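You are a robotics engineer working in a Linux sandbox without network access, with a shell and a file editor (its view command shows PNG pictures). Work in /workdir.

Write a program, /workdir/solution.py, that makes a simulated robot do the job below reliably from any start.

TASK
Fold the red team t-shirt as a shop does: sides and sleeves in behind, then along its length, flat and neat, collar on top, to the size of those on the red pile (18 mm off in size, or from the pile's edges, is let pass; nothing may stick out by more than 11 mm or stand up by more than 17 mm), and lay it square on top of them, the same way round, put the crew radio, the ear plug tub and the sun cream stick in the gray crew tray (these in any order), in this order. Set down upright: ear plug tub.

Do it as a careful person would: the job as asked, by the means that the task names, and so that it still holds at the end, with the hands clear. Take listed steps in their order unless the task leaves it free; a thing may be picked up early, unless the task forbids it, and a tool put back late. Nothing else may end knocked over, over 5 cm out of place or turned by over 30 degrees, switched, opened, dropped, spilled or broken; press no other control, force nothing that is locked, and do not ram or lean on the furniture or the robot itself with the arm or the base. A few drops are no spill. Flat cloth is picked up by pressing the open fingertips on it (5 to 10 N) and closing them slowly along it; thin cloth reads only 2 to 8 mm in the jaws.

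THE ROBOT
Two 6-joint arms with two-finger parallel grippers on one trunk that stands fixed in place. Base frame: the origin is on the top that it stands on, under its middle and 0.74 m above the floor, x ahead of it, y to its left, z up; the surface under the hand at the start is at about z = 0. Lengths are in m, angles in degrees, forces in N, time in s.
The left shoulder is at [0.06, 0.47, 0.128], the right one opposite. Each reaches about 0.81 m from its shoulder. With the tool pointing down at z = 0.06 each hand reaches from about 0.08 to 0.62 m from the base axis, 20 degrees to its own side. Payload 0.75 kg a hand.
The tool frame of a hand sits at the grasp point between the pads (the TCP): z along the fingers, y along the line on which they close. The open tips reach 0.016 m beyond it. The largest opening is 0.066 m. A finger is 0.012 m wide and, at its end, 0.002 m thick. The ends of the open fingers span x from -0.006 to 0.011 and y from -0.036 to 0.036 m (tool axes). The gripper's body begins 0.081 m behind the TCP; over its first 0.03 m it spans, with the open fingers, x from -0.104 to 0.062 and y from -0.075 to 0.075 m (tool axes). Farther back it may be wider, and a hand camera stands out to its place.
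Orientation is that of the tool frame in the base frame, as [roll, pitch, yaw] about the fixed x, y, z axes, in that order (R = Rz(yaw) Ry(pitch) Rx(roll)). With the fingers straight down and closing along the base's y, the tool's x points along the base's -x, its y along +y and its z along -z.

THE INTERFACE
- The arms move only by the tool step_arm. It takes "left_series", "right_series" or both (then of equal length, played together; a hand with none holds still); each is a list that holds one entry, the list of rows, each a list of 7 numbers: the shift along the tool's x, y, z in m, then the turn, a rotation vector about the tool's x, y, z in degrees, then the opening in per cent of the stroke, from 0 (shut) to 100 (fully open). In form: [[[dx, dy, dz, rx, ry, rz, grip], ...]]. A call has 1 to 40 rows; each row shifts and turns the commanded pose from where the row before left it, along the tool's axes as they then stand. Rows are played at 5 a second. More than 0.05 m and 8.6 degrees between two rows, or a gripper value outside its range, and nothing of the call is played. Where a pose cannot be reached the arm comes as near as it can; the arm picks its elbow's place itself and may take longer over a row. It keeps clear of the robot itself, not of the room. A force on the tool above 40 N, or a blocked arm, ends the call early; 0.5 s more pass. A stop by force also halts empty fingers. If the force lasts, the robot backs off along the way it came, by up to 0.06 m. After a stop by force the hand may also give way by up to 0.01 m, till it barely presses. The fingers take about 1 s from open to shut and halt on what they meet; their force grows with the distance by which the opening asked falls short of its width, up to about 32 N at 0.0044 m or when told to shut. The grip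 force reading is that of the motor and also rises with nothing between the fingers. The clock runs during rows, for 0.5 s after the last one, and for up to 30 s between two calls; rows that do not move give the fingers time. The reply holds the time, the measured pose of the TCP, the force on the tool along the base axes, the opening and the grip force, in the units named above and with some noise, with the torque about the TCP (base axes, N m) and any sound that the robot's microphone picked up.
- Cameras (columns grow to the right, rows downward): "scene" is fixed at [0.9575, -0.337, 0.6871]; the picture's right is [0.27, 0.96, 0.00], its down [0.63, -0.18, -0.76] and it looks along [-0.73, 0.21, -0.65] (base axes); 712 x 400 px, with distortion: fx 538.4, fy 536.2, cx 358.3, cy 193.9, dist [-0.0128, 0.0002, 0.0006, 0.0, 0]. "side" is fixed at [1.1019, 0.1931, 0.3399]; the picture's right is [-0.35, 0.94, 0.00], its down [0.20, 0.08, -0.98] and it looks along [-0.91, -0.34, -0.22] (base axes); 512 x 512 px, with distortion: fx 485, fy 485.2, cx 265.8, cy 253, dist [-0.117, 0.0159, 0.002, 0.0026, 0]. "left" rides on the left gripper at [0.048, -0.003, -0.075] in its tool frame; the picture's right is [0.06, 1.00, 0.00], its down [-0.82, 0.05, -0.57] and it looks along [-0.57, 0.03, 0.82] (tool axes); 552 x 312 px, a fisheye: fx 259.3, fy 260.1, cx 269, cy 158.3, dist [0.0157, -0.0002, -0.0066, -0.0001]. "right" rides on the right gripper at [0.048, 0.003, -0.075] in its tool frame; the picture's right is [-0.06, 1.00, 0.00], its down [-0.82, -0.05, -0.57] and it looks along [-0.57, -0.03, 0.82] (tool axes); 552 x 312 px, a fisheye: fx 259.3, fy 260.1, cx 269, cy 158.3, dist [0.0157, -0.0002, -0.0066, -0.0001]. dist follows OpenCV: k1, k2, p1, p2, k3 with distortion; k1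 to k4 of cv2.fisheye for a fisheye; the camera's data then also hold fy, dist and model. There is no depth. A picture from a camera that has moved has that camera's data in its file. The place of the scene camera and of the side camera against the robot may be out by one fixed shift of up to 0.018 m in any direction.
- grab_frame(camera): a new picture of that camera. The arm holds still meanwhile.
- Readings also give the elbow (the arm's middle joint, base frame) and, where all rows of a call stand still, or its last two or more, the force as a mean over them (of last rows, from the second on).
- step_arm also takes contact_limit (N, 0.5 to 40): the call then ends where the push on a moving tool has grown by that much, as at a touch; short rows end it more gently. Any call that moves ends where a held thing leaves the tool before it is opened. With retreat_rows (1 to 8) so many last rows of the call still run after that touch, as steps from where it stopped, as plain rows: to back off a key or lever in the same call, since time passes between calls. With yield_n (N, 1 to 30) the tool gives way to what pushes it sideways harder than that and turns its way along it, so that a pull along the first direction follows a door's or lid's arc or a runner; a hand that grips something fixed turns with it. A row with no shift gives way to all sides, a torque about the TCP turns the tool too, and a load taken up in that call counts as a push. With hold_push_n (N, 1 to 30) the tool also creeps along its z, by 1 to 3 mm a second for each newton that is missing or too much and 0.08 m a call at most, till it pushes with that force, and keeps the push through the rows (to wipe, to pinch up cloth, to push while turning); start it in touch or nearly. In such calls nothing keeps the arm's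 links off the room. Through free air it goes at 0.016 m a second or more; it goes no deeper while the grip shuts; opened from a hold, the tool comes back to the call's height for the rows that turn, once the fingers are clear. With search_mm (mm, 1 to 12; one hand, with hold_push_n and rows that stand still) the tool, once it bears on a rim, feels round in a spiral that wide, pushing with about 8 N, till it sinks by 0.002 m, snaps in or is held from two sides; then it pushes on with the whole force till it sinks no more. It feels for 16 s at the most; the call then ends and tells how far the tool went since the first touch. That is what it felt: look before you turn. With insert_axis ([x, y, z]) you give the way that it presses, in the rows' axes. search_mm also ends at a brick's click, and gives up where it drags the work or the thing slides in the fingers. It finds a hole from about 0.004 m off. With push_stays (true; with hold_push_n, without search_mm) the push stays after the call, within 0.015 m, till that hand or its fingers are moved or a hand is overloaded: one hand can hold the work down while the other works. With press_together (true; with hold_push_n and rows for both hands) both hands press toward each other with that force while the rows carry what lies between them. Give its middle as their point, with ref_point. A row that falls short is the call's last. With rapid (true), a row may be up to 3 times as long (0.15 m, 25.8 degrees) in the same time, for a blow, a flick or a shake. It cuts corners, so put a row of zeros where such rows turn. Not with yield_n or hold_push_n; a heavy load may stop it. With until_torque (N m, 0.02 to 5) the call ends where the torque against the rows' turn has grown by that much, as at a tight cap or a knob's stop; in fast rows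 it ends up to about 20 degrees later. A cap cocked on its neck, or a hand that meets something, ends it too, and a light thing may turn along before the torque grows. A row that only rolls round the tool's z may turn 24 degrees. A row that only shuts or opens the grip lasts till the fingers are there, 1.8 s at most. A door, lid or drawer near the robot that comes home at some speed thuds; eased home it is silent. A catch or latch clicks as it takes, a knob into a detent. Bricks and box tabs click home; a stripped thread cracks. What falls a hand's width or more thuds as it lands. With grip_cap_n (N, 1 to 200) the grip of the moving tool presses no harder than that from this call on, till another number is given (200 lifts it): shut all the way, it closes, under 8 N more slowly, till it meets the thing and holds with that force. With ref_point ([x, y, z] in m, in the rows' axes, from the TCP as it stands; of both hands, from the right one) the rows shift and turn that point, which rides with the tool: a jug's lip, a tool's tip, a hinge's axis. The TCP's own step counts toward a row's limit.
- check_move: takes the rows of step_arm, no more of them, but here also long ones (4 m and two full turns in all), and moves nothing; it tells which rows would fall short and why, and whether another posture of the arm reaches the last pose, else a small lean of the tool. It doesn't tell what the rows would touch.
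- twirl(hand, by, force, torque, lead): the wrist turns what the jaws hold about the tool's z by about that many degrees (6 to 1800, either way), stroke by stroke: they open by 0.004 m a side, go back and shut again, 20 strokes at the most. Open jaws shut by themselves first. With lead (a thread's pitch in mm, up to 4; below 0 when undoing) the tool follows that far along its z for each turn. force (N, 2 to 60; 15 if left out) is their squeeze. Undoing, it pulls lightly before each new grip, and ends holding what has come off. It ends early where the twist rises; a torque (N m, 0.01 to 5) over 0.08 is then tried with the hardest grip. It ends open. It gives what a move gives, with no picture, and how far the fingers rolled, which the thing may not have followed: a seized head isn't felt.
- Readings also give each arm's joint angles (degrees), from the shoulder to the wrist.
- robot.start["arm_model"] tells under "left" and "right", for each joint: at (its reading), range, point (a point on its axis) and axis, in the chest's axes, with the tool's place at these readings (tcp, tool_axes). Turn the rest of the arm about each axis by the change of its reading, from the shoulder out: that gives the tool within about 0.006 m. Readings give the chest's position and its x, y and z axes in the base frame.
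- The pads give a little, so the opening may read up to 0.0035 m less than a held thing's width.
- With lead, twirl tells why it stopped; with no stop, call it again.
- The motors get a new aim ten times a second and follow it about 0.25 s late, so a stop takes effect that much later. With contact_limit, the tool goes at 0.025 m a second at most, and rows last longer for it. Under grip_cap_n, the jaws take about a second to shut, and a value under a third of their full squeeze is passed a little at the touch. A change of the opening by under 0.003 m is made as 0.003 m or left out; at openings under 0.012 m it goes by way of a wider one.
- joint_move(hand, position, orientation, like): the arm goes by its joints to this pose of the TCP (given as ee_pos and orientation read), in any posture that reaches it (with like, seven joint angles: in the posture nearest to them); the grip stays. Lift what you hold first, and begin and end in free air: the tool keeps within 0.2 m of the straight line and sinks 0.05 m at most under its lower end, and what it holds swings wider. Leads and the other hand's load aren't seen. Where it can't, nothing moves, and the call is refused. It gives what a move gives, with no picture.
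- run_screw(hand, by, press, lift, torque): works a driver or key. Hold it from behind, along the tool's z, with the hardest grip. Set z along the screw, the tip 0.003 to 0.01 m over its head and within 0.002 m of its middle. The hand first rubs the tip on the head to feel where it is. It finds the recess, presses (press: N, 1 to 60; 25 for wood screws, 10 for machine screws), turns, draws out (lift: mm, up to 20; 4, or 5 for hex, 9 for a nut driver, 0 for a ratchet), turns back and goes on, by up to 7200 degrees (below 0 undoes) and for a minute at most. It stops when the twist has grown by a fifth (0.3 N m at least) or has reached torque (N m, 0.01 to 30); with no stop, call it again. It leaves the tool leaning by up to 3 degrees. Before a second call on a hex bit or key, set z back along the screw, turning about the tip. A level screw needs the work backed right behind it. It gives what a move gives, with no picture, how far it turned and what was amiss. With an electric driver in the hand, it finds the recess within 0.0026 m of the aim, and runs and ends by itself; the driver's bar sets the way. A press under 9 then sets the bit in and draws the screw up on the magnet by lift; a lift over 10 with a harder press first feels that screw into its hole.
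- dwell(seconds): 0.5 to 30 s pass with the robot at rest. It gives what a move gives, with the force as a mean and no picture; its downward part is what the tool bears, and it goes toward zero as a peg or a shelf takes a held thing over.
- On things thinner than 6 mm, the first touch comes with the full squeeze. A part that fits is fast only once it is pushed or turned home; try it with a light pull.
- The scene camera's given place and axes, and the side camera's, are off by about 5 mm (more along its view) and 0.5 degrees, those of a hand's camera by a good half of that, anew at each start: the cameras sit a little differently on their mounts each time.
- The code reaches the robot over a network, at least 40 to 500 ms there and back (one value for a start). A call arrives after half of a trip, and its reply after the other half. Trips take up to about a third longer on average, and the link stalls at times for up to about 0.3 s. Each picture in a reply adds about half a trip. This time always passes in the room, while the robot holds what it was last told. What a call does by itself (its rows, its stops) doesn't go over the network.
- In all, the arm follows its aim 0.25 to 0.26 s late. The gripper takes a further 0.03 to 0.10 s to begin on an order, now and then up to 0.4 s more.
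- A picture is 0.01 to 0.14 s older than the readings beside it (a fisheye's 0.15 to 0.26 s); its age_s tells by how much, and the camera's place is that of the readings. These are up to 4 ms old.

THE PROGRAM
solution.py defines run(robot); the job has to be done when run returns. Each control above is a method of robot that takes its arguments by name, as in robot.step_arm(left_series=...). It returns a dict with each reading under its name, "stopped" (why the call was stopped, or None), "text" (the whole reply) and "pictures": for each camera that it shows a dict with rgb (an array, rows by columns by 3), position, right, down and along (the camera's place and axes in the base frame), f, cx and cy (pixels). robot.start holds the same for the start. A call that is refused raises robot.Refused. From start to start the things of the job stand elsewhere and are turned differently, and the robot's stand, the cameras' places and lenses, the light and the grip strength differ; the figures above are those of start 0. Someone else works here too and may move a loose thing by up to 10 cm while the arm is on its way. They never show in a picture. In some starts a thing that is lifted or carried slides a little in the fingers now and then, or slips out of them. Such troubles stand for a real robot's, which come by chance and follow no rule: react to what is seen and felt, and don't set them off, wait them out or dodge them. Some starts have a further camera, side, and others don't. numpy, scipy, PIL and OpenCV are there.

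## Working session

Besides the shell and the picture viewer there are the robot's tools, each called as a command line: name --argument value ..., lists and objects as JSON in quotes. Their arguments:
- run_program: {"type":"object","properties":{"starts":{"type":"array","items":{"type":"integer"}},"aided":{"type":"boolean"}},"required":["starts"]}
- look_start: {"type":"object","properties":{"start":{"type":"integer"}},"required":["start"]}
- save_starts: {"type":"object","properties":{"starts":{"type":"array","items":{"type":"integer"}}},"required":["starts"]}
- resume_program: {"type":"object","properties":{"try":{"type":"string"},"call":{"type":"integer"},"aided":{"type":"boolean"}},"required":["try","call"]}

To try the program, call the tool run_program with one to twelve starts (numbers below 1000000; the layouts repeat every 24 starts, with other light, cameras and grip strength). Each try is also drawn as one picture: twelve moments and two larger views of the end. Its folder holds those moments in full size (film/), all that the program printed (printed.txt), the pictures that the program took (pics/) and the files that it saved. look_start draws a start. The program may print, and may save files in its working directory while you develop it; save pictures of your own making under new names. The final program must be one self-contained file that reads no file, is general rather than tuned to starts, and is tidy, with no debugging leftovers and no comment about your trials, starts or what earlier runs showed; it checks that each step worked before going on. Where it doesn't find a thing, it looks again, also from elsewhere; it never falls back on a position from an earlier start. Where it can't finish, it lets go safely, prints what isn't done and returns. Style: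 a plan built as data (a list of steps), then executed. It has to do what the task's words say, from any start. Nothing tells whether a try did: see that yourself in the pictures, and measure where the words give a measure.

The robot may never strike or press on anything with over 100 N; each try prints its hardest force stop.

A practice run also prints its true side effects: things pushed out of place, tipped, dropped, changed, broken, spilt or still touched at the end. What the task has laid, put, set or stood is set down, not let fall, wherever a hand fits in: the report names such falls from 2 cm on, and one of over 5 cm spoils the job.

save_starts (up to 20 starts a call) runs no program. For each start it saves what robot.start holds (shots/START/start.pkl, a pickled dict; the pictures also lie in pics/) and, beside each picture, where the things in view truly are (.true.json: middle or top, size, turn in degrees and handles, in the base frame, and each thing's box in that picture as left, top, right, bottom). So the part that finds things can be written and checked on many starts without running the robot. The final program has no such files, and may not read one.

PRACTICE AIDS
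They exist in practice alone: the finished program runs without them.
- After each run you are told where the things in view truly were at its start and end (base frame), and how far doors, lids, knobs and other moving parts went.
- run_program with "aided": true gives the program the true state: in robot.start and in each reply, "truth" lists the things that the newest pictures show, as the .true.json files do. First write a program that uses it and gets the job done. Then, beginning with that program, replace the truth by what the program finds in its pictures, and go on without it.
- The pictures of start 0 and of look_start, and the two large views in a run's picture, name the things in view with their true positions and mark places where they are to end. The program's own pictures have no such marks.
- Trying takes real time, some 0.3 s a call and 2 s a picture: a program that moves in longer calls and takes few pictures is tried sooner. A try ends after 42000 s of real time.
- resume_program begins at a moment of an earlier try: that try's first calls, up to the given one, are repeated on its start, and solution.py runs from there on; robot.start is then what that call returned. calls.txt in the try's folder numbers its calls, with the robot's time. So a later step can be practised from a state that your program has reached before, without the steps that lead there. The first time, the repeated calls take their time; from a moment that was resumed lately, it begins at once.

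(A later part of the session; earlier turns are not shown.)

```bash
cd /workdir && cat src/30_vision.py src/40_calibrate.py
```

```text
# ---------------------------------------------------------------- pictures

Colour = namedtuple("Colour", "hue hue_spread saturation value dark_channel contrast")
RED = Colour(-3, 13, (0.36, 1), (0.15, 2), 1, 1.25)
ORANGE = Colour(18, 7, (0.5, 1), (0.25, 2), 2, 1.7)
YELLOW = Colour(49, 10, (0.45, 1), (0.3, 2), 2, 1.3)
BLUE = Colour(225, 25, (0.33, 1), (0.16, 2), 0, 1.7)
GRAY = Colour(222, 45, (0.04, 0.25), (0.22, 0.8), 1, 1.15)


class View:
    """A picture with its camera, whose place is corrected by what is known of the errors."""

    def __init__(self, rig, camera, picture):
        self.rig, self.camera, self.picture = rig, camera, picture
        rgb = cv2.GaussianBlur(picture["rgb"].astype(np.float32), (0, 0), 0.8)
        self.rgb = rgb / np.median(rgb[rgb.min(-1) >= np.percentile(rgb.min(-1), 85)], 0)   # the table is white
        self.hsv = cv2.cvtColor(self.rgb, cv2.COLOR_RGB2HSV)
        self.given = (np.asarray(picture["position"], float),
                      np.column_stack([picture["right"], picture["down"], picture["along"]]))
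        if camera in HANDS:
            arm = rig.arms[camera]
            tcp, axes = arm.read(rig.reply)
            self.joints = arm.inverse(tcp, axes)
            self.given = axes.T @ (self.given[0] - tcp), axes.T @ self.given[1]
        self.focal = np.array([picture["f"], picture.get("fy", picture["f"])])
        self.centre = np.array([picture["cx"], picture["cy"]])
        self.lens = np.asarray(picture.get("dist", np.zeros(5)), float)
        self.fisheye = picture.get("model") == "fisheye"

    def place(self, errors=None):
        """The camera's true position and axes."""
        position, axes = self.given
        if self.camera not in HANDS:
            errors = self.rig.scene_errors if errors is None else errors
            return position + errors[:3], axes @ turn(errors[3:])
        arm = self.rig.arms[self.camera]
        errors = arm.errors if errors is None else errors
        tcp, tool = arm.true_tcp(self.joints, errors)
        return tcp + tool @ (position + errors[9:12]), tool @ turn(errors[12:15]) @ axes

    def rays(self, pixels):
        """Unit rays through pixels, in the camera's axes."""
        flat = (np.asarray(pixels, float).reshape(-1, 2) - self.centre) / self.focal
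        if not len(flat):
            return np.zeros((0, 3))
        if not self.fisheye:
            flat = cv2.undistortPoints(flat[:, None], np.eye(3), self.lens)[:, 0]
            return unit(np.c_[flat, np.ones(len(flat))])
        angle = radius = np.linalg.norm(flat, axis=1)
        for _ in range(6):
            angle = radius / np.polyval([*self.lens[3::-1], 1], angle ** 2)
        return np.c_[unit(flat) * np.sin(angle)[:, None], np.cos(angle)]

    def pixels(self, points):
        """Pixels of points in the base frame; far outside the picture for those behind the camera."""
        position, axes = self.place()
        own = (np.asarray(points, float) - position) @ axes
        angle = np.arctan2(np.linalg.norm(own[..., :2], axis=-1), own[..., 2])[..., None]
        if self.fisheye:
            flat = unit(own[..., :2]) * angle * np.polyval([*self.lens[3::-1], 1], angle ** 2)
        else:
            k1, k2, p1, p2, k3 = self.lens
            a, b = np.moveaxis(own[..., :2] / np.maximum(own[..., 2:], 1e-3), -1, 0)
            r2 = a * a + b * b
            gain = np.polyval([k3, k2, k1, 1], r2)
            flat = np.stack([a * gain + 2 * p1 * a * b + p2 * (r2 + 2 * a * a),
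                             b * gain + 2 * p2 * a * b + p1 * (r2 + 2 * b * b)], -1)
        return np.where(angle < (1.3 if self.fisheye else 0.85), flat * self.focal + self.centre, -1e4)

    def on_level(self, rays, z, errors=None):
        """Where rays meet the level z."""
        position, axes = self.place(errors)
        rays = rays @ axes.T
        return position[:2] + rays[:, :2] * ((z - position[2]) / np.minimum(rays[:, 2], -0.02))[:, None]

    def sample(self, image, points):
        """Values of an image of this view at points of the base frame; 0 outside it."""
        pixels = self.pixels(points).astype(np.float32)
        return cv2.remap(image.astype(np.float32), pixels[..., 0], pixels[..., 1], cv2.INTER_LINEAR)

    def pale(self):
        return (self.hsv[..., 1] < 0.2) & (self.hsv[..., 2] > 0.45)

    def mask(self, colour):
        """Where the picture has this colour, with what the colour encloses."""
        hue, saturation, value = np.moveaxis(self.hsv, -1, 0)
        inside = np.abs((hue - colour.hue + 180) % 360 - 180) < colour.hue_spread
        for level, (low, high) in ((saturation, colour.saturation), (value, colour.value)):
            inside &= (low <= level) & (level <= high)
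        return ndimage.binary_fill_holes(ndimage.binary_opening(inside))

    def edge(self, colour):
        """Pixels, to a fraction, where a colour ends against something paler, and their outward ways."""
        mask = self.mask(colour)
        contours = cv2.findContours(mask.astype(np.uint8), cv2.RETR_EXTERNAL, cv2.CHAIN_APPROX_NONE)[0]
        pixels = np.vstack([np.zeros((0, 2), int)] + [c[:, 0] for c in contours if len(c) > 30])
        slope = np.gradient(cv2.GaussianBlur(mask.astype(np.float32), (0, 0), 2.0))
        outward = -unit(np.stack(slope[::-1], -1)[pixels[:, 1], pixels[:, 0]])
        steps = np.arange(-5, 6.01, 0.25)
        across = pixels[:, None] + steps[:, None] * outward[:, None]
        light = ndimage.map_coordinates(self.rgb[..., colour.dark_channel], [across[..., 1], across[..., 0]], order=1)
        inside, outside = light[:, :8], light[:, -10:]
        clear = ((outside.mean(1) > np.maximum(0.33, colour.contrast * inside.mean(1))) & (inside.min(1) > 0)
                 & (outside.min(1) > 0.8 * outside.mean(1)))
        rise = np.gradient(light, axis=1)
        rise = np.maximum(rise - 0.5 * rise.max(1, keepdims=True), 0)
        return (pixels + outward * ((rise * steps).sum(1) / (rise.sum(1) + 1e-9))[:, None])[clear], outward[clear]


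def look_from(rig, poses):
    """Bring the hands to these poses and take a picture with each."""
    rig.move({hand: [pose] for hand, pose in poses.items()}, speed=TRAVEL, rest=2)
    return [rig.look(hand) for hand in poses]


# ---------------------------------------------------------------- outlines
# An outline has one row for each corner, clockwise as seen from above:
# its place, and the lowest and highest level at which the thing is that wide.

Fit = namedtuple("Fit", "values misfit seen")


def prism(corners, low, high):
    return np.c_[corners, np.broadcast_to([low, high], (len(corners), 2))]


def placed(outline, frame):
    return np.c_[frame.to_table(outline[:, :2]), outline[:, 2:]]


def match_outline(views, colour, outline, yaws, taken=()):
    """The rough place of a large thing and how well it matches there, 1 at best.

    It is not sought inside the outlines that other things have taken.
    """
    step, corner, half = 0.005, np.array([-0.5, -1.2]), 110
    x, y = np.meshgrid(corner[0] + step * np.arange(360), corner[1] + step * np.arange(480), indexing="ij")
    grid = np.stack([x, y, np.full_like(x, outline[:, 3].mean())], -1)
    evidence = np.clip(sum(view.sample(np.where(view.mask(colour), 1, -1 * view.pale()), grid) for view in views), -1, 1)

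    def filled(image, cells, value):
        return cv2.fillPoly(image, [np.round(cells[:, ::-1]).astype(np.int32)], value)

    for other in taken:
        filled(evidence, (other[:, :2] - corner) / step, -1)
    matches = []
    for yaw in yaws:
        inside = filled(np.zeros((2 * half, 2 * half), np.float32), placed(outline, Frame(0, 0, yaw))[:, :2] / step + half, 1)
        template = 2 * inside - cv2.dilate(inside, np.ones((9, 9), np.uint8))
        scores = cv2.matchTemplate(evidence, template, cv2.TM_CCORR) / np.abs(template).sum()
        cell = np.array(np.unravel_index(scores.argmax(), scores.shape))
        matches.append((Frame(*(corner + step * (cell + half)), yaw), scores.max()))
    return max(matches, key=lambda match: match[1])


def fit_outline(views, colour, outline_for, start, spread):
    """Fit the values of outline_for to where the colour ends in the views.

    Also gives the median misfit in mm and the share of the outline that is seen where it should be.
    """
    level, edges = outline_for(start)[:, 2:].mean(), []
    for view in views:
        pixels, outward = view.edge(colour)
        rays = view.rays(pixels)
        points = view.on_level(rays, level)
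        outward = unit(view.on_level(view.rays(pixels + outward), level) - points)
        keep = rays @ view.place()[1][2] < -0.5
        edges.append((view, rays[keep], points[keep], outward[keep]))

    def normals(outline):
        return unit(np.roll(outline, -1, 0) - outline)[:, 1::-1] * [-1, 1]

    def pairs_at(values):
        outline = outline_for(values)
        levels = np.minimum(outline, np.roll(outline, -1, 0))[:, 2:]
        sides, crossings = [], []
        for view, rays, points, outward in edges:
            distances = side_distances(points, outline[:, :2]) + (outward @ normals(outline[:, :2]).T < 0.7)
            keep, side = distances.min(1) < 0.035, distances.argmin(1)
            sides.append(side[keep])
            crossings.append(np.stack([view.on_level(rays[keep], z) for z in levels[side[keep]].T], 1))
        return np.concatenate(sides), np.concatenate(crossings)

    def residuals_for(values):
        side, crossings = pairs_at(values)

        def residuals(values):
            corners = outline_for(values)[:, :2]
            return 1000 * ((crossings - corners[side, None]) * normals(corners)[side, None]).sum(-1).min(1)
        return residuals

    values, misfit = robust_fit(residuals_for, start, spread, [20, 20, 14, 10, 7, 5, 4, 3, 2, 2, 1.5, 1.5])
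    close = pairs_at(values)[1][np.abs(misfit) < 4].reshape(-1, 2)
    if len(close) < 20:
        return Fit(values, np.inf, 0.0)
    gaps = np.linalg.norm(points_along(outline_for(values)[:, :2])[:, None] - close, axis=-1).min(1)
    return Fit(values, np.median(np.abs(misfit)), np.mean(gaps < 0.006))


def fit_place(views, colour, outline, guess):
    """Fit a rigid outline. The fit's values are its frame."""
    fit = fit_outline(views, colour, lambda values: placed(outline, Frame(*values)), astuple(guess), [0.03, 0.03, 20])
    return fit._replace(values=Frame(*fit.values))


# ---------------------------------------------------------------- the shirt as it lies

# One half of the shirt's pattern: u from the collar's tips to the hem, v across.
HALF_PATTERN = np.array([(0.0175, 0), (0.0155, 0.0241), (0.0088, 0.0469), (0, 0.0573), (0.0125, 0.0705),
                         (0.0503, 0.1688), (0.1198, 0.2854), (0.2239, 0.2199), (0.2067, 0.182), (0.5036, 0.182)])
SHIRT_LENGTH, BODY_HALF_WIDTH = HALF_PATTERN[-1]
SLEEVE_HALF_WIDTH = HALF_PATTERN[:, 1].max()
SHOULDER_U = 0.025
CLOTH_Z = 0.003
FOLD_HEIGHT = 0.016


@dataclass
class Shirt:
    """The shirt on a level, with its frame between the collar's tips.

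    edges holds for each side that is folded in (1 left, -1 right) how far its fold lies
    from the frame's axis at the shoulder, half way down and at the far end.
    """
    frame: Frame
    length: float = SHIRT_LENGTH
    edges: dict = field(default_factory=dict)
    skew: float = 0.0
    level: float = 0.0

    def stations(self):
        return np.linspace(SHOULDER_U, self.length, 3)

    def edge(self, side, u):
        return np.interp(u, self.stations(), self.edges[side])

    def own_outline(self):
        doubled = self.length < 0.75 * SHIRT_LENGTH
        halves = []
        for side in (1, -1):
            half = prism(HALF_PATTERN, CLOTH_Z, CLOTH_Z)
            if side in self.edges:
                top = FOLD_HEIGHT * (2 if doubled else 1) - 0.006
                half = np.vstack([half[:5], prism(np.c_[self.stations(), self.edges[side]], 0.006, top)])
            half[-1, 0] = self.length + side * self.skew
            halves.append(half * [1, side, 1, 1] + [0, 0, self.level, self.level])
        return np.vstack([halves[0], halves[1][:0:-1]])

    def outline(self):
        return placed(self.own_outline(), self.frame)

    def values(self):
        return np.concatenate([astuple(self.frame), [self.length, self.skew], *self.edges.values()])

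    def with_values(self, values):
        return replace(self, frame=Frame(*values[:3]), length=values[3], skew=values[4],
                       edges=dict(zip(self.edges, values[5:].reshape(-1, 3))))

    def centred(self):
        """The same shirt with its axis midway between two side folds."""
        if len(self.edges) < 2:
            return self
        line = np.polyfit(self.stations(), (self.edges[1] - self.edges[-1]) / 2, 1)
        frame = Frame(*self.frame.at(0, line[1])[:2], self.frame.yaw + np.degrees(line[0]))
        edges = {side: edge - side * np.polyval(line, self.stations()) for side, edge in self.edges.items()}
        return replace(self, frame=frame, edges=edges, skew=self.skew + line[0] * self.edges[1][-1])


def fit_shirt(views, guess):
    """Fit the place and the folds of a shirt. The fit's values are that shirt."""
    spread = [0.02, 0.02, 4, 0.02, 0.004] + [0.008] * 3 * len(guess.edges)
    fit = fit_outline(views, RED, lambda values: guess.with_values(values).outline(), guess.values(), spread)
    return fit._replace(values=guess.with_values(fit.values).centred())


def find_shirt(job, expected):
    """Look at the shirt from both sides, and from elsewhere if need be, and note how it lies."""
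    rig, views = job.rig, []
    for shift, height, yaw in ((0, 0.22, 90), (-0.08, 0.26, 50), (0.06, 0.18, 100)):
        poses = {}
        for hand, arm in rig.arms.items():
            v = 0.06 + (expected.edges[arm.side][1] if arm.side in expected.edges else BODY_HALF_WIDTH)
            poses[hand] = Pose(expected.frame.at(expected.length / 2 + shift, arm.side * v, height),
                               tool_axes(expected.frame.yaw - arm.side * yaw, 8), STROKE)
        views += look_from(rig, poses)
        fit = fit_shirt(views, expected)
        if fit.seen < 0.6:
            yaws = expected.frame.yaw + np.arange(-20, 21, 4)
            frame, _ = match_outline(views, RED, expected.own_outline(), yaws, [placed(PILE_OUTLINE, job.pile)])
            fit = fit_shirt(views, replace(expected, frame=frame))
        if fit.seen >= 0.6:
            job.shirt = fit.values
            return job.shirt
    raise Failed("the shirt does not have the outline that it should have")


# ---------------------------------------------------------------- calibration on the open shirt

# Looks for the left hand, mirrored for the right: u, v, height, yaw, lean, roll.
SEARCH_LOOKS = [(0.20, 0.18, 0.24, -20, -10, 0), (0.34, 0.24, 0.26, -60, -5, 0), (0.20, 0.36, 0.28, 0, -10, 0)]
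CALIBRATION_LOOKS = [(0.10, 0.14, 0.22, 0, -15, 0), (0.16, 0.20, 0.13, 35, 0, 0), (0.05, 0.06, 0.08, 0, 0, 0),
                     (0.16, 0.16, 0.12, -40, 0, 22), (0.26, 0.20, 0.17, -85, 0, 0), (0.36, 0.22, 0.10, -110, 10, 0),
                     (0.38, 0.16, 0.09, -20, 15, -20), (0.30, 0.14, 0.18, 10, 5, 0)]


def look_with_each_hand(rig, frame, looks):
    views = []
    for hand, arm in rig.arms.items():
        for u, v, z, yaw, lean, roll in looks:
            axes = tool_axes(frame.yaw + yaw * arm.side, lean, roll * arm.side)
            views += look_from(rig, {hand: Pose(frame.at(u, v * arm.side, z), axes, STROKE)})
        rig.park([hand])
    return views


def calibrate(rig, views, rough):
    """Fit the open shirt's frame and the errors of both arms and the scene camera to the shirt's outline."""
    count, pattern = len(Arm.ERROR_SPREAD), Shirt(rough).own_outline()[:, :2]
    share = {"left": slice(3, 3 + count), "right": slice(3 + count, 3 + 2 * count), "scene": slice(3 + 2 * count, None)}
    edges = [(view, view.rays(view.edge(RED)[0][::4])) for view in views]

    def residuals_for(x):
        pairs = []
        for view, rays in edges:
            errors = x[share[view.camera]]
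            distances = side_distances(Frame(*x[:3]).to_own(view.on_level(rays, CLOTH_Z, errors)), pattern)
            keep = (distances.min(1) < 0.04) & (rays @ view.place(errors)[1][2] < -0.35)
            pairs.append((view, rays[keep], distances.argmin(1)[keep]))

        def residuals(x):
            corners = np.c_[Frame(*x[:3]).to_table(pattern), np.full(len(pattern), CLOTH_Z)]
            out = []
            for view, rays, side in pairs:
                position, axes = view.place(x[share[view.camera]])
                planes = unit(np.cross(corners - position, np.roll(corners, -1, 0) - position)) @ axes
                out.append((rays * planes[side]).sum(1) * view.focal[0])
            return np.concatenate(out)
        return residuals

    spread = np.r_[0.05, 0.05, 5, Arm.ERROR_SPREAD, Arm.ERROR_SPREAD, [0.012] * 3, [0.5] * 3]
    start = np.r_[astuple(rough), np.zeros(len(spread) - 3)]
    x, misfit = robust_fit(residuals_for, start, spread, [16, 16, 12, 8, 8, 6, 4, 4, 3, 2, 2, 1.5, 1, 1, 0.7, 0.7, 0.7])
    if len(misfit) < 400 or np.median(np.abs(misfit)) > 0.5:
        return None
    rig.scene_errors = x[share["scene"]]
    for arm in rig.arms.values():
        joints = arm.joints_for(arm.pose)
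        arm.errors = x[share[arm.name]]
        tcp, axes = arm.true_tcp(joints)
        arm.pose = Pose(tcp + TIP * axes[:, 2], axes, arm.pose.opening)
    return Frame(*x[:3])


def find_open_shirt(job):
    rig, base = job.rig, Frame(0, 0, 0)
    for hand, arm in rig.arms.items():
        rig.jump(hand, arm.rest_pose)
    for look in SEARCH_LOOKS:
        views = [rig.look("scene")] + look_with_each_hand(rig, base, [look])
        rough, score = match_outline(views, RED, Shirt(base).own_outline(), range(-30, 31, 3))
        frame = score > 0.5 and calibrate(rig, views + look_with_each_hand(rig, rough, CALIBRATION_LOOKS), rough)
        if frame:
            job.shirt = Shirt(frame)
            return
    raise Failed("no open shirt is to be seen")
```

```bash
cd /workdir && cat src/50_fold.py src/60_pile.py
```

```text
# ---------------------------------------------------------------- folding

FOLDED_LENGTH = 0.254
# For each side, from the shirt's axis, at the shoulder and at the hem. The outer flap's fold opens a little when lifted.
FOLD_LINE = {-1: np.array([0.096, 0.0945]), 1: np.array([0.088, 0.0945])}
FOLDED_EDGE = np.array([0.098, 0.0965, 0.0975])     # where a folded side ends: at the shoulder, half way, at the hem
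COLLAR_X = 0.07                 # as near as the hands can work beside the trunk
AXIS_Y = {-1: -0.016, 1: 0.03}  # after each side fold, so that both hands reach the next grips
LAYING_DRAG = np.array([0.025, 0.045])          # keeps the body taut, off the flap, while that is laid
CREEP = 0.016                   # how far a fold ends beyond the fingertips that laid it
UNROLLING = 0.33                # the share of a drag by which the other side's fold rolls open
CLOTH_IN_JAWS = 0.002
FULL_SQUEEZE, EASY_SQUEEZE = 200, 10


def in_turn(points):
    """Way points that name both hands' poses, as one way for each hand."""
    return {hand: [point[hand] for point in points] for hand in points[0]}


def closing(pose):
    """Rows that shut the fingers slowly. The hand stirs a little, so that no row waits for the fingers."""
    rows = [pose._replace(opening=opening) for opening in np.arange(pose.opening - 0.007, 0.0125, -0.007)]
    return rows + [rows[-1]._replace(opening=0, tip=rows[-1].tip + 0.0002 * (-1) ** i * UP) for i in range(4)]


def work_cloth(rig, rows, squeeze):
    """Play rows, and tell whether these hands then have cloth.

    One layer that escapes the jaws stops the robot; it goes on as long as they hold more.
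    """
    while True:
        stop = rig.play(rows, grip_cap_n=squeeze)
        held = all(rig.width(hand) >= CLOTH_IN_JAWS for hand in rows)
        if stop and "left the tool" not in stop.reason:
            raise Blocked(f"the move ended early: {stop.reason}")
        if not stop or not held:
            return held
        rows = stop.rows_left


def carry(rig, way, **pace):
    """Move pinched cloth with an easy grip. Under a hard one it can work into a pad and cling to it."""
    if not work_cloth(rig, rig.route(in_turn(way), **pace), EASY_SQUEEZE):
        raise Failed("the shirt has slipped out of the fingers")


def check_unmoved(job, views):
    """Look for the shirt anew if these views have it elsewhere than it was."""
    before = job.shirt
    frame, _ = match_outline(views + [job.rig.look("scene")], RED, before.own_outline(), [before.frame.yaw],
                             [placed(PILE_OUTLINE, job.pile)])
    if np.abs(before.frame.to_own(frame.at(0, 0))).max() > 0.018:
        if np.abs(find_shirt(job, replace(before, frame=frame)).outline() - before.outline()).max() > 0.018:
            raise Moved("the shirt keeps being moved")
        job.shirt = before


def pinch(job, grips, opening):
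    """Press the open fingertips on the cloth and close them slowly along it, harder if that brings up nothing."""
    rig = job.rig
    check_unmoved(job, look_from(rig, {hand: Pose(grip.tip + 0.10 * UP, grip.axes, STROKE) for hand, grip in grips.items()}))
    depth = 0.006
    for _ in range(4):
        rig.move({hand: [Pose(grip.tip + 0.022 * UP, grip.axes, opening)] for hand, grip in grips.items()}, speed=0.2, rest=1)
        rows = rig.route({hand: [Pose(grip.tip - depth * UP, grip.axes)] for hand, grip in grips.items()}, speed=0.05, rest=1)
        rows = {hand: poses + closing(poses[-1]) for hand, poses in rows.items()}
        rows = rig.route({hand: [Pose(grip.tip + 0.008 * UP)] for hand, grip in grips.items()}, speed=0.05, rest=1, start=rows)
        try:
            if work_cloth(rig, rows, FULL_SQUEEZE):
                return
        except Blocked:
            continue
        depth = min(depth + 0.0045, 0.015)
        grips = {hand: grip for hand, grip in grips.items() if rig.width(hand) < CLOTH_IN_JAWS}
    raise Failed("the cloth does not come up between the fingers")


def leave_fold(rig, outward):
    """Let go of a fold that has been laid down, away from the cloth."""
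    rig.move({hand: [Pose(arm.pose.tip + away * outward + rise * UP, None, opening)
                     for away, rise, opening in ((0.004, 0, 0.019), (0.012, 0, 0.026), (0.022, 0.006, None),
                                                 (0.03, 0.03, None), (0.025, 0.12, None))]
              for hand, arm in rig.arms.items()}, speed=0.12)
    rig.park()


def draw_near(job):
    """Slide the open shirt toward the robot under the fingertips, to leave room for the pile beyond it."""
    rig = job.rig
    for _ in range(3):
        frame = job.shirt.frame
        goal = Frame(min(frame.x, COLLAR_X), np.clip(frame.y, 0, 0.1), np.clip(frame.yaw, -2, 2))
        if np.all(np.abs(np.subtract(astuple(frame), astuple(goal))) < [0.015, 0.012, 3]):
            return
        way = [{hand: Pose(place.at(0.12, 0.12 * arm.side, z), tool_axes(place.yaw), STROKE) for hand, arm in rig.arms.items()}
               for place, z in ((frame, 0.1), (frame, 0.02), (frame, -0.003), (goal, -0.003), (goal, 0.02), (goal, 0.1))]
        rig.move(in_turn(way[:2]), speed=TRAVEL)
        rig.move(in_turn(way[2:5]), speed=0.06)
        rig.move(in_turn(way[5:]), speed=TRAVEL)
        find_shirt(job, Shirt(goal))
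    raise Failed("the shirt does not slide")


def fold_side(job, side):
    """Lift the fold line at shoulder and hem till side and sleeve hang, then lay the line outward over them."""
    if not job.shirt.edges:
        draw_near(job)
    rig, shirt, frame = job.rig, job.shirt, job.shirt.frame
    shoulder_u, hem_u = 0.055, SHIRT_LENGTH - 0.039
    drag = max(side * (AXIS_Y[side] - frame.y) - CREEP, *LAYING_DRAG)
    line = FOLD_LINE[side]
    if shirt.edges:
        line = line + np.clip((FOLDED_EDGE - shirt.edges[-side])[::2], -0.008, 0.008) - UNROLLING * (drag - 0.04)
    flap = [SLEEVE_HALF_WIDTH, BODY_HALF_WIDTH] - line
    height, travel = flap + [0.012, 0.035], flap + [0.022, 0.06]
    hands = HANDS[::-side]      # at the shoulder, at the hem
    spots = [frame.at(u, side * v, CLOTH_Z) for u, v in zip((shoulder_u, hem_u), line)]
    leans = [rig.arms[hand].lean_to_reach(spot, frame.yaw) for hand, spot in zip(hands, spots)]

    def taut(inward, z, slack, roll):
        """Both hands, with the fold line stretched between them."""
        v = side * (line - inward)
        run = np.sqrt((hem_u - shoulder_u + 0.003 - 0.6 * slack) ** 2 - (v[1] - v[0]) ** 2 - (z[1] - z[0]) ** 2)
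        tilt, yaw = np.degrees(np.arctan2([z[0] - z[1], v[1] - v[0]], run)) + [0, frame.yaw]
        return {hands[0]: Pose(frame.at(hem_u + slack - run, v[0], z[0]), tool_axes(yaw, leans[0] - tilt)),
                hands[1]: Pose(frame.at(hem_u + slack, v[1], z[1]), tool_axes(yaw, leans[1] - tilt / 2, -side * roll))}

    pinch(job, {hand: Pose(spot, tool_axes(frame.yaw, lean)) for hand, spot, lean in zip(hands, spots, leans)}, 0.04)
    up = [taut((travel - LAYING_DRAG) * share ** 1.6, 0.011 + (height - 0.011) * share, 0.005 * share, 30 * share)
          for share in (0.2, 0.45, 0.72, 1)]
    down = [taut(travel * (1 - out) - LAYING_DRAG, height + (0.013 - height) * sunk, 0.005 * (1 - out), 30 * min(1, 2.4 - 2 * out))
            for out, sunk in ((0.12, 0.14), (0.4, 0.62), (0.6, 0.76), (0.8, 0.88), (1, 1))]
    carry(rig, up, speed=0.17, rest=1)
    carry(rig, down + [taut(-drag, np.full(2, 0.013), 0, 12)], speed=0.15)
    leave_fold(rig, heading(frame.yaw + side * 90))
    find_shirt(job, replace(shirt, frame=frame.shifted(0, side * (drag + CREEP)), edges={**shirt.edges, side: FOLDED_EDGE}))


# The stroke that gathers the lower half under the upper one: the fold's way along the shirt, and its height.
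GATHERING_STROKE = [(-0.025, 0.04), (-0.07, 0.09), (-0.135, 0.118), (-0.235, 0.125), (-0.14, 0.118), (-0.065, 0.08),
                    (-0.028, 0.035), (-0.017, 0.02)]


def across(rig, shirt, frame, along, z, spread=0.0):
    """Both hands on a line across the shirt, each near its side and closing along the shirt."""
    return {hand: Pose(frame.at(along, arm.side * (shirt.edge(arm.side, FOLDED_LENGTH) - 0.02 + spread), z),
                       tool_axes(frame.yaw - 90 * arm.side, 33)) for hand, arm in rig.arms.items()}


def fold_length(job):
    """Lift the shirt across its middle, draw the lower half in behind the upper one and lay the fold down again."""
    rig, shirt, frame = job.rig, job.shirt, job.shirt.frame
    pinch(job, across(rig, shirt, frame, FOLDED_LENGTH, CLOTH_Z), 0.05)
    carry(rig, [across(rig, shirt, frame, FOLDED_LENGTH + along, z, 0.002) for along, z in GATHERING_STROKE], speed=0.17)
    leave_fold(rig, heading(frame.yaw))
    edges = {side: shirt.edge(side, np.linspace(SHOULDER_U, FOLDED_LENGTH, 3)) + 0.002 for side in shirt.edges}
    find_shirt(job, Shirt(frame.shifted(0.01), FOLDED_LENGTH - 0.01, edges))


# ---------------------------------------------------------------- the pile
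# The pile stands where only the left hand reaches. It is pushed to where both do, and back afterwards.

PILE_OUTLINE = prism([(-0.111, 0.094), (-0.088, 0.104), (0.02, 0.104), (0.110, 0.093), (0.116, 0.02), (0.106, -0.096),
                      (-0.04, -0.105), (-0.090, -0.104), (-0.100, -0.089), (-0.119, -0.089)], 0.008, 0.031)
PILE_HEIGHT = 0.041
PILE_OFFSET = 0.005             # of its outline's origin beyond the middle of its top
PILE_GAP = 0.025                # left between the shirt's fold and the pile
# A face to push on: the way in which that moves the pile, how far from its middle the fingertips then are,
# and how far before it they come down.
Face = namedtuple("Face", "way depth gap")
LEFT_FACE, RIGHT_FACE = Face(-93, 0.106, 0.02), Face(95, 0.099, 0.02)
NEAR_FACE, FAR_FACE = Face(0, 0.122, 0.02), Face(178, 0.127, 0.03)
# A push: its length, the way's bend (1/m) at its start and end, and by how many degrees the way slants to the face.
Push = namedtuple("Push", "length first last slant")
PUSH_STATIONS = 10
FETCHING_PUSH, RETURNING_PUSH = 0.12, 0.19      # the longest between two looks
TURNING_ARM = 0.011             # a push this far beside the middle bends the pile's way by 1/m
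# The fingertips push as low as they can, since higher up they climb the pile's sloping sides.
PUSH_CLEARANCE = 0.002
TIP_CORNERS = np.array([-0.002, 0.0085])        # along the tool's x
PILE_LOOKS = [(0.26, 0.45, 0.28, 0), (0.28, 0.28, 0.28, -10), (0.32, 0.58, 0.26, 10)]


def look_over(rig, frame, hand="left"):
    """A picture with all of the pile in it."""
    way = frame.at(0, 0) - rig.arms[hand].shoulder
    yaw, far = np.degrees(np.arctan2(way[1], way[0])), np.clip(np.hypot(*way[:2]) - 0.36, 0, 0.25)
    tip = frame.at(0, 0, 0.28 - 0.12 * far) - (0.08 + 0.36 * far) * heading(yaw)
    return look_from(rig, {hand: Pose(tip, tool_axes(yaw, 92 * far - 15), STROKE)})


def on_pile(shirt, pile):
    """The shirt as it would lie square on the pile."""
    return replace(shirt, frame=pile.shifted(-PILE_OFFSET - shirt.length / 2), level=PILE_HEIGHT)


def fit_pile(job, views, guess):
    """Fit the pile's frame, by the shirt's outline once that lies on top."""
    if not job.shirt.level:
        return fit_place(views, RED, PILE_OUTLINE, guess)
    fit = fit_shirt(views, on_pile(job.shirt, guess))
    return fit._replace(values=fit.values.frame.shifted(PILE_OFFSET + fit.values.length / 2))


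def find_pile(job):
    """Look down on the pile where it is thought to be, or else search for it."""
    rig = job.rig
    taken = [] if job.shirt.level else [job.shirt.outline()]
    for look in [None] * bool(job.pile) + PILE_LOOKS:
        guess = job.pile
        if look:
            views = look_from(rig, {"left": Pose(np.array(look[:3]), tool_axes(look[3], -10), STROKE)})
            guess, score = match_outline(views, RED, PILE_OUTLINE, range(-45, 46, 5), taken)
            if score < 0.45:
                continue
        fit = fit_pile(job, look_over(rig, guess), guess)
        if fit.seen > 0.45:
            job.pile = fit.values
            return job.pile
    raise Failed("the pile is not to be seen")


def note_pile(job):
    job.pile_home = find_pile(job)
    job.rig.park(["left"])


def pushed_along(pile, face, push):
    """The frames through which a push on one face moves the pile."""
    share = np.linspace(0, 1, PUSH_STATIONS + 1)
    yaws = pile.yaw + np.degrees(push.length * (push.first * share + (push.last - push.first) * share ** 2 / 2))
    way = np.radians((yaws[1:] + yaws[:-1]) / 2 + face.way + push.slant)
    x, y = np.cumsum(np.c_[[pile.x, pile.y], np.stack([np.cos(way), np.sin(way)]) * push.length / PUSH_STATIONS], 1)
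    return [Frame(*values) for values in zip(x, y, yaws)]


def plan_push(pile, face, cost):
    """The push whose frames have the least cost, the shorter and straighter the better."""
    def effort(values):
        push = Push(*values)
        return cost(pushed_along(pile, face, push)) + push.length * (1 + (push.first ** 2 + push.last ** 2) / 4 + push.slant ** 2 / 25)

    starts = [(length, first, last, 1) for length in np.arange(0.02, 0.55, 0.04) for first in (-3, -1, 1, 3) for last in (-3, -1, 1, 3)]
    bounds = [(0, 0.55), (-4, 4), (-4, 4), (-7, 7)]
    return Push(*optimize.minimize(effort, min(starts, key=effort), bounds=bounds, method="L-BFGS-B").x)


def at_face(job, hand, face, pile, aside, gap=0.0):
    """The pose with both open fingertips at the foot of a face, or None if that is out of reach."""
    arm, yaw = job.rig.arms[hand], pile.yaw + face.way
    foot = pile.at(0, 0, PUSH_CLEARANCE + job.push_lift) - (face.depth + gap) * heading(yaw) - aside * heading(yaw + 90)
    best_lean = 18 if face is LEFT_FACE and not job.shirt.level else 28
    for lean in sorted(range(8, 51, 2), key=lambda lean: abs(lean - best_lean)):
        axes = tool_axes(yaw - 180, -lean) if face is FAR_FACE else tool_axes(yaw, lean)
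        pose = Pose(foot - min(TIP_CORNERS * axes[2, 0]) * UP, axes, STROKE)
        if arm.reaches(pose):
            return pose
    return None


def pushing_way(job, face, push):
    """The hand that gets farther with a push and its poses, from just before the face on. None if neither reaches."""
    frames = pushed_along(job.pile, face, push)
    best_aside = TURNING_ARM * (push.first + push.last) / 2 + face.depth * np.tan(np.radians(push.slant))
    for aside in np.clip(best_aside + np.array([0, -0.02, 0.02, -0.04, 0.04, -0.07, 0.07]), -0.05, 0.05):
        ways = {hand: list(takewhile(bool, [at_face(job, hand, face, frames[0], aside, face.gap)]
                                     + [at_face(job, hand, face, frame, aside) for frame in frames])) for hand in HANDS}
        hand = max(HANDS, key=lambda hand: len(ways[hand]))
        if len(ways[hand]) > 3:
            return hand, ways[hand]
    return None


def push_pile(job, face, push, longest):
    """Do the first part of a push and look where the pile has got to."""
    rig, share = job.rig, min(1, longest / max(push.length, 0.001))
    push = push._replace(length=share * push.length, last=push.first + share * (push.last - push.first))
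    frames, found = pushed_along(job.pile, face, push), pushing_way(job, face, push)
    if not found:
        raise Failed("no hand reaches the side of the pile")
    hand, (start, *way) = found
    if hand == "right":
        rig.park(["left"])
    rig.move({hand: [start._replace(tip=start.tip + 0.12 * UP), start._replace(tip=start.tip + 0.03 * UP)]}, speed=0.2)
    stop = rig.play(rig.route({hand: [start] + way}, speed=0.08))
    tip = rig.where(hand).tip
    caught = stop and np.linalg.norm(tip - start.tip) < face.gap + 0.03
    job.push_lift = min(job.push_lift + 0.002, 0.006) if caught else 0
    job.pile = frames[min(range(len(way)), key=lambda i: np.linalg.norm(way[i].tip - tip))]
    back = -0.02 * heading(job.pile.yaw + face.way)
    rig.move({hand: [Pose(tip + back + 0.008 * UP), Pose(tip + back + 0.12 * UP)]}, speed=0.2)
    if hand == "right" or stop:
        rig.park([hand])
    find_pile(job)


def fetch_pile(job):
    """Push the pile round the gathered shirt till it stands in line with it, just beyond its fold."""
    shirt = job.shirt
    job.pile_home = find_pile(job)
    goal = shirt.frame.shifted(shirt.length + PILE_GAP + 0.118)
    keep_clear = points_along(shirt.outline()[:, :2], 40)

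    def crowding(frames):
        room = min((np.abs(pile.to_own(keep_clear)) - [0.118, 0.105]).max(1).min() for pile in frames[2::2])
        return (max(0, 0.018 - room) / 0.003) ** 2

    def toward(goal, *passes):
        return lambda frames: off_by(frames[-1], goal, *passes) + crowding(frames)

    corner = Frame(*goal.at(0.004, 0.265)[:2], goal.yaw + 4)
    for _ in range(16):
        along, aside = goal.to_own(job.pile.at(0, 0))
        if along < 0.05 and abs(aside) < 0.008 and abs(job.pile.yaw - goal.yaw) < 4.5:
            return job.rig.park(["left"])
        if aside > 0.285:
            face, cost = LEFT_FACE, toward(corner, 0.04, 0.005, 4)
        elif aside > 0.22 and along < -0.005:
            face, cost = NEAR_FACE, toward(corner, 0.005, 0.03, 3)
        else:
            face, cost = LEFT_FACE if aside > 0 else RIGHT_FACE, toward(goal, 0.012, 0.004, 2)
        push_pile(job, face, plan_push(job.pile, face, cost), FETCHING_PUSH)
    raise Failed("the pile does not get in line with the shirt")


# The fold's way onto the pile, one point a row: along the pile from its middle, and the height.
# It climbs steeply, so as not to shove the pile's top shirt along, and briskly, so that the side folds stay shut.
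LAYING_STROKE = [(-0.152, 0.035), (-0.146, 0.058), (-0.136, 0.083), (-0.124, 0.108), (-0.114, 0.132), (-0.104, 0.155),
                 (-0.096, 0.176), (-0.087, 0.218), (-0.077, 0.261), (-0.05, 0.252), (-0.02, 0.228), (0.006, 0.203),
                 (0.029, 0.182), (0.051, 0.157), (0.069, 0.132), (0.082, 0.109), (0.092, 0.089), (0.099, 0.074), (0.103, 0.06)]


def check_on_pile(job, tolerance):
    """Look down on both sides of the shirt; its edges have to be this near to the pile's."""
    views = look_from(job.rig, {hand: Pose(job.pile.at(-0.15, 0.11 * arm.side, 0.2), tool_axes(job.pile.yaw), STROKE)
                                for hand, arm in job.rig.arms.items()})
    job.rig.park()
    fit = fit_shirt(views, job.shirt)
    job.shirt = fit.values
    corners = job.pile.shifted(-PILE_OFFSET).to_own(job.shirt.outline())
    if fit.seen < 0.5 or np.abs(np.r_[corners.max(0), -corners.min(0)] - [0.122, 0.1075] * 2).max() > tolerance:
        raise Failed("the shirt does not lie square on the pile")


def lay_on_pile(job):
    """Draw the fold up over the pile to its far edge. The near edge smooths out the lower half."""
    rig, pile = job.rig, job.pile
    shirt = find_shirt(job, job.shirt)
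    room = shirt.frame.to_own(pile.at(-NEAR_FACE.depth, 0))[0]
    pinch(job, across(rig, shirt, shirt.frame, min(shirt.length - 0.014, room - 0.026), CLOTH_Z + 0.004), 0.04)
    carry(rig, [across(rig, shirt, pile, along, z, 0.002) for along, z in LAYING_STROKE], speed=0.245, turn_speed=42)
    leave_fold(rig, heading(pile.yaw))
    job.shirt = on_pile(replace(shirt, edges=dict.fromkeys(shirt.edges, FOLDED_EDGE), skew=0), pile)
    check_on_pile(job, 0.035)


def smooth_shirt(job):
    """Stroke outward over both ends with the open fingertips, which lays down side folds that stand up."""
    rig, frame, z = job.rig, job.shirt.frame, PILE_HEIGHT + 0.024
    for u in (0.068, 0.19):
        way = [{hand: Pose(frame.at(u, arm.side * v, z + rise), tool_axes(frame.yaw - 90 * arm.side, 38), 0.06)
                for hand, arm in rig.arms.items()} for v, rise in ((0.06, 0.065), (0.06, 0.01), (0.06, 0), (0.135, 0), (0.17, 0.065))]
        rig.move(in_turn(way[:2]), speed=TRAVEL)
        rig.move(in_turn(way[2:4]), speed=0.08)
        rig.move(in_turn(way[4:]), speed=TRAVEL)
    rig.park()
    check_on_pile(job, 0.018)


def return_pile(job):
    home = job.pile_home

    def cost(frames):
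        return off_by(frames[-1], home, 0.008, 0.008, 4)

    for _ in range(16):
        if off_by(job.pile, home, 0.011, 0.011, 5) < 1:
            break
        beyond_reach = next((way for way in np.arange(0, 0.3, 0.01)
                             if at_face(job, "left", RIGHT_FACE, job.pile.shifted(0, way), 0, RIGHT_FACE.gap)), 0)
        if beyond_reach:
            face, push = RIGHT_FACE, Push(beyond_reach + 0.035, 0.6, 0.6, 3)
        else:
            choices = [(face, plan_push(job.pile, face, cost)) for face in (RIGHT_FACE, FAR_FACE, LEFT_FACE)]
            face, push = min((choice for choice in choices if pushing_way(job, *choice)), default=(RIGHT_FACE, Push(0, 0, 0, 0)),
                             key=lambda choice: cost(pushed_along(job.pile, *choice)))
            if cost(pushed_along(job.pile, face, push)) > cost([job.pile]) - 0.8:
                break
        # No hand gets at the near face there, so the pile must not be pushed too far in.
        push_pile(job, face, push, max(0.025, 0.7 * push.length) if face is FAR_FACE else RETURNING_PUSH)
    job.rig.park(["left"])
    if np.hypot(job.pile.x - home.x, job.pile.y - home.y) > 0.04 or abs(job.pile.yaw - home.yaw) > 25:
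        raise Failed("the pile is not back in its place")
```

```bash
cd /workdir && cat src/70_tray.py src/80_plan.py src/90_run.py
```

```text
# ---------------------------------------------------------------- the things for the tray

# A way in which a thing can rest: the corners of its coloured body and of its white cap, if it has one.
# What is not round from above has its length along u. grip_z is that of the fingertips over its foot.
Shape = namedtuple("Shape", "solids round grip_z")
# The slot is its place in the tray, whose u points away from the robot.
Thing = namedtuple("Thing", "name colour width force slot shapes")
Place = namedtuple("Place", "frame shape")


def rounded_box(half_length, half_width, corner):
    return np.array([(u * (half_length - corner * a), v * (half_width - corner * b))
                     for u, v in ((1, 1), (1, -1), (-1, -1), (-1, 1)) for a, b in ((1, 0), (0, 1))[::u * v]])


def solid(corners, low, high):
    return np.array([(*corner[:2], z) for corner in corners for z in (low, high)])


def capped_cylinder(radius, cap_radius, cap_z, height, grip_z):
    """Its shapes, upright and lying."""
    circle = np.array([heading(angle) for angle in range(0, 360, 15)])
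    solids = [solid(radius * circle, 0, cap_z), solid(cap_radius * circle, cap_z, height)]
    return [Shape(solids, True, grip_z), Shape([s[:, ::-1] + [-height / 2, 0, cap_radius] for s in solids], False, 0.005)]


STICK = Thing("sun cream stick", ORANGE, 0.035, 12, (-0.045, -0.048), capped_cylinder(0.017, 0.018, 0.054, 0.07, 0.022))
TUB = Thing("ear plug tub", BLUE, 0.041, 12, (0.042, -0.044), capped_cylinder(0.0197, 0.021, 0.029, 0.045, 0.012))
RADIO = Thing("crew radio", YELLOW, 0.052, 25, (0, 0.032), [Shape([solid(rounded_box(0.045, 0.026, 0.006), 0.002, 0.027)], False, 0.005)])
THINGS = (STICK, TUB, RADIO)
TRAY_OUTLINE = prism(rounded_box(0.089, 0.089, 0.008), 0.026, 0.03)
TRAY_HEIGHT, TRAY_FLOOR, TRAY_INSIDE = 0.03, 0.004, 0.087
TRAY_LOOKS = [(0.26, -0.35, 0.28, 0, -10), (0.40, -0.30, 0.26, 0, 0), (0.30, -0.15, 0.28, 0, -10),
              (0.32, -0.50, 0.28, 0, -10), (0.44, -0.48, 0.24, 80, 0), (0.16, -0.30, 0.26, 0, -10)]


def solids_at(place):
    return [np.c_[place.frame.to_table(points[:, :2]), points[:, 2]] for points in place.shape.solids]


def top_of(place):
    return max(points[:, 2].max() for points in place.shape.solids)


def silhouette(view, place):
    """How much of each pixel a thing's coloured body would cover."""
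    canvas = np.zeros(2 * np.array(view.rgb.shape[:2]), np.uint8)
    for points, shade in sorted(zip(solids_at(place), (255, 0)), key=lambda s: -np.linalg.norm(s[0].mean(0) - view.place()[0])):
        cv2.fillConvexPoly(canvas, cv2.convexHull(np.round(32 * view.pixels(points) + 8).astype(np.int32)), shade, shift=4)
    return cv2.resize(canvas, view.rgb.shape[1::-1], interpolation=cv2.INTER_AREA) / np.float32(255)


def fit_silhouette(view, patch, shape, yaw):
    """The place at which the shape covers a patch of the picture best, and how well, 1 at best."""
    open_to_view = patch | (view.hsv[..., 2] > 0.2)

    def middle(image):
        return view.on_level(view.rays(ndimage.center_of_mass(image)[::-1]), shape.solids[0][:, 2].mean())[0]

    spot = target = middle(patch)
    for _ in range(3):
        drawn = silhouette(view, Place(Frame(*spot, yaw), shape))
        if drawn.any():
            spot = spot + 0.8 * (target - middle(drawn))

    def place(x):
        return Place(Frame(*(spot + x[:2] / 200), yaw + (0 if shape.round else 15 * x[2])), shape)

    def misfit(x):
        drawn = silhouette(view, place(x))
        return -drawn[patch].sum() / (patch.sum() + drawn[open_to_view].sum() - drawn[patch].sum())

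    best = optimize.minimize(misfit, np.zeros(3), method="Nelder-Mead",
                             options={"initial_simplex": np.eye(4, 3), "xatol": 0.05, "fatol": 0.003})
    return place(best.x), -best.fun


def spot_thing(view, thing):
    """Where and how the thing rests in this view, or None."""
    labels, count = ndimage.label(view.mask(thing.colour))
    patches = []
    for patch in (labels == label for label in range(1, count + 1)):
        points = view.on_level(view.rays(np.argwhere(patch)[:, ::-1]), 0.02)
        if len(points) > 50 and np.ptp(points, axis=0).max() < 0.15 and np.linalg.norm(points.mean(0) - [0.3, -0.3]) < 0.45:
            patches.append(patch)
    fits = []
    for shape in thing.shapes:
        yaws = [0] if shape.round else range(0, 180 * len(shape.solids), 60)
        fits += [fit_silhouette(view, patch, shape, yaw) for patch in patches for yaw in yaws]
        if any(match > 0.8 for _, match in fits):
            break
    return max((fit for fit in fits if fit[1] > 0.6), key=lambda fit: fit[1], default=[None])[0]


def spot_tray(view, before):
    """The tray's frame in this view, or None. A part of it is enough if that is where it was before."""
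    rough, score = match_outline([view], GRAY, TRAY_OUTLINE, range(-45, 45, 5))
    fit = fit_place([view], GRAY, TRAY_OUTLINE, rough)
    if before and fit.seen > 0.35 and off_by(fit.values, before, 0.005, 0.005, 3) < 1:
        return before
    return fit.values if score > 0.3 and fit.seen > 0.52 else None


def survey(job, sought):
    """Look from one place after another till the tray and the sought thing have been seen."""
    before, job.tray, job.places[sought.name] = job.tray, None, None
    for x, y, z, yaw, lean in TRAY_LOOKS:
        view, = look_from(job.rig, {"right": Pose(np.array([x, y, z]), tool_axes(yaw, lean), STROKE)})
        job.tray = job.tray or spot_tray(view, before)
        for thing in THINGS:
            job.places[thing.name] = spot_thing(view, thing) or job.places.get(thing.name)
        if job.tray and job.places[sought.name]:
            return job.places[sought.name]
    raise Failed(f"the {sought.name if job.tray else 'tray'} is not to be seen")


def in_tray(job, place):
    return np.abs(job.tray.to_own(np.vstack(solids_at(place)))).max() < TRAY_INSIDE


def obstacles(job, thing):
    """Points round the tray and round each of the other things, with their heights."""
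    others = [job.places[other.name] for other in THINGS if other is not thing and job.places.get(other.name)]
    return [(points_along(placed(TRAY_OUTLINE, job.tray)[:, :2]), TRAY_HEIGHT)] + [
        (points_along(cv2.convexHull(np.vstack(solids_at(place))[:, :2].astype(np.float32))[:, 0], 30), top_of(place) + TRAY_FLOOR)
        for place in others]


def gap(points, others):
    return np.linalg.norm(points[:, None, :2] - others[:, :2], axis=-1).min()


def hand_yaw(job, thing, place):
    """The yaw at which the open fingers have most room round the thing, and the hand reaches it well."""
    arm, frame = job.rig.arms["right"], place.frame
    if not place.shape.round:
        return (frame.yaw + 70) % 180 - 70

    def merit(yaw):
        fingers = Frame(frame.x, frame.y, yaw).to_table([(0, 0.036), (0, -0.036), (0, 0.052), (0, -0.052)])
        room = min(0.022, *(gap(fingers, points) for points, _ in obstacles(job, thing)))
        return room - arm.lean_to_reach(frame.at(0, 0, 0.04), yaw) / 3000 - abs(yaw - 15) / 3e4
    return max(range(-60, 91, 10), key=merit)


def holds(rig, thing):
    return -0.007 < rig.width("right") - thing.width < 0.005


def take(job, thing):
    """Grip the thing, once a last look from close by has it where it was.

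    Gives the hand's pose as it would be with the thing on the bare table, or None.
    """
    rig, arm, place = job.rig, job.rig.arms["right"], job.places[thing.name]
    for _ in range(4):
        yaw = hand_yaw(job, thing, place)
        lean = arm.lean_to_reach(place.frame.at(0, 0, 0.04), yaw)
        above = Pose(place.frame.at(0, 0, max(top_of(place) + 0.03, 0.09)) - 0.035 * heading(yaw), tool_axes(yaw, lean), STROKE)
        rig.move({"right": [above._replace(tip=above.tip + 0.03 * UP)]}, speed=TRAVEL)
        expected, place = place, spot_thing(*look_from(rig, {"right": above}), thing)
        if not place:
            return None
        job.places[thing.name] = place
        if np.linalg.norm(place.frame.at(0, 0) - expected.frame.at(0, 0)) < 0.015 and place.shape is expected.shape:
            break
    yaw = yaw if place.shape.round else hand_yaw(job, thing, place)
    floor = TRAY_FLOOR if in_tray(job, place) else 0
    axes = tool_axes(yaw, lean)
    grip = Pose(place.frame.at(0, 0, floor + place.shape.grip_z) + (0.002 + 0.012 * np.tan(np.radians(lean))) * heading(yaw), axes, STROKE)
    rig.move({"right": [grip._replace(tip=grip.tip + (top_of(place) + 0.015 - place.shape.grip_z) * UP), grip]}, speed=0.07, rest=1)
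    rig.run({"right": [grip._replace(opening=0)] * 3}, grip_cap_n=thing.force)
    return grip._replace(tip=grip.tip - floor * UP, opening=0) if holds(rig, thing) else None


def set_down(job, thing, grip):
    """Carry the thing just high enough to its slot, and set it on the tray's floor."""
    rig, place = job.rig, job.places[thing.name]
    slot = job.tray.shifted(*thing.slot)
    rotation = turn(UP * (hand_yaw(job, thing, place._replace(frame=slot)) - np.degrees(np.arctan2(-grip.axes[0, 1], grip.axes[1, 1]))))
    goal = Pose(slot.at(0, 0, TRAY_FLOOR) + rotation @ (grip.tip - place.frame.at(0, 0)), rotation @ grip.axes, 0)
    way = np.linspace(place.frame.at(0, 0), slot.at(0, 0), 20)
    lift = 0.016 + max([TRAY_HEIGHT] + [height for points, height in obstacles(job, thing) if gap(way, points) < thing.width / 2 + 0.014])
    rig.move({"right": [grip._replace(tip=grip.tip + lift * UP)]}, speed=0.08)
    rig.move({"right": [goal._replace(tip=goal.tip + (lift - TRAY_FLOOR) * UP)]}, speed=0.12, rest=1)
    if holds(rig, thing):
        rig.move({"right": [goal._replace(tip=goal.tip - 0.002 * UP)]}, speed=0.05, rest=2)


def raise_hand(rig, hand):
    """Open the fingers just enough and go straight up."""
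    arm = rig.arms[hand]
    rig.move({hand: [Pose(None, None, max(arm.pose.opening, min(rig.width(hand) + 0.018, STROKE)))]}, rest=2)
    rig.move({hand: [Pose(np.array([*arm.pose.tip[:2], max(arm.pose.tip[2], 0.12)]))]}, speed=0.12)


def put_in_tray(job, thing):
    rig = job.rig
    for _ in range(6):
        if in_tray(job, survey(job, thing)):
            return
        try:
            grip = take(job, thing)
            if grip:
                set_down(job, thing, grip)
            raise_hand(rig, "right")
        except Failed as trouble:
            print(f"{thing.name}: {trouble}; trying again")
            raise_hand(rig, "right")
            rig.jump("right", rig.arms["right"].rest_pose)
    raise Failed(f"the {thing.name} does not stay in the fingers or in the tray")


def check_tray(job):
    for thing in THINGS:
        put_in_tray(job, thing)


# ---------------------------------------------------------------- the plan

@dataclass
class Job:
    """The robot and what has been seen of the things."""
    rig: Rig
    shirt: Shirt = None
    pile: Frame = None
    pile_home: Frame = None
    push_lift: float = 0.0          # of the fingertips, after they have caught on the table
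    tray: Frame = None
    places: dict = field(default_factory=dict)


Step = namedtuple("Step", "name what action arguments needs")

PLAN = [
    Step("shirt", "find the open shirt", find_open_shirt, (), None),
    Step("pile", "find the pile", note_pile, (), "shirt"),
    Step("right", "fold the right side and sleeve in behind", fold_side, (-1,), "pile"),
    Step("left", "fold the left side and sleeve in behind", fold_side, (1,), "right"),
    Step("length", "fold the shirt along its length", fold_length, (), "left"),
    Step("fetch", "bring the pile within reach of both hands", fetch_pile, (), "length"),
    Step("lay", "lay the shirt square on the pile", lay_on_pile, (), "fetch"),
    Step("smooth", "smooth the shirt flat and square on the pile", smooth_shirt, (), "lay"),
    Step("return", "push the pile back to its place", return_pile, (), "length"),
    Step("stick", "put the sun cream stick in the tray", put_in_tray, (STICK,), "shirt"),
    Step("tub", "stand the ear plug tub in the tray", put_in_tray, (TUB,), "shirt"),
    Step("radio", "put the crew radio in the tray", put_in_tray, (RADIO,), "shirt"),
    Step("tray", "see that all three are in the tray", check_tray, (), "shirt"),
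]


def let_go(rig):
    """Lower what the hands hold, open them and bring them clear."""
    for hand, arm in rig.arms.items():
        try:
            if arm.pose.opening == 0 and rig.width(hand) >= CLOTH_IN_JAWS:
                rig.play(rig.route({hand: [Pose(arm.pose.tip * [1, 1, 0] + 0.01 * UP)]}, speed=0.05), contact_limit=12)
            raise_hand(rig, hand)
            rig.jump(hand, arm.rest_pose)
        except (Failed, rig.robot.Refused) as trouble:
            print(f"The {hand} hand could not be brought clear: {trouble}")


def perform(job, step, tries=3):
    try:
        step.action(job, *step.arguments)
    except Moved:
        if tries == 1:
            raise
        perform(job, step, tries - 1)


def run(robot):
    job, done = Job(Rig(robot)), {None}
    for step in PLAN:
        if step.needs not in done:
            print(f"Not done: {step.what}")
            continue
        try:
            perform(job, step)
            done.add(step.name)
        except (Failed, robot.Refused) as trouble:
            print(f"Not done: {step.what} ({trouble})")
            let_go(job.rig)
```

```bash
cd /workdir && cat src/[0-9]*.py > solution.py && python3 -m py_compile solution.py && cp solution.py dev/final_087.py
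```

```text
(no output)
```

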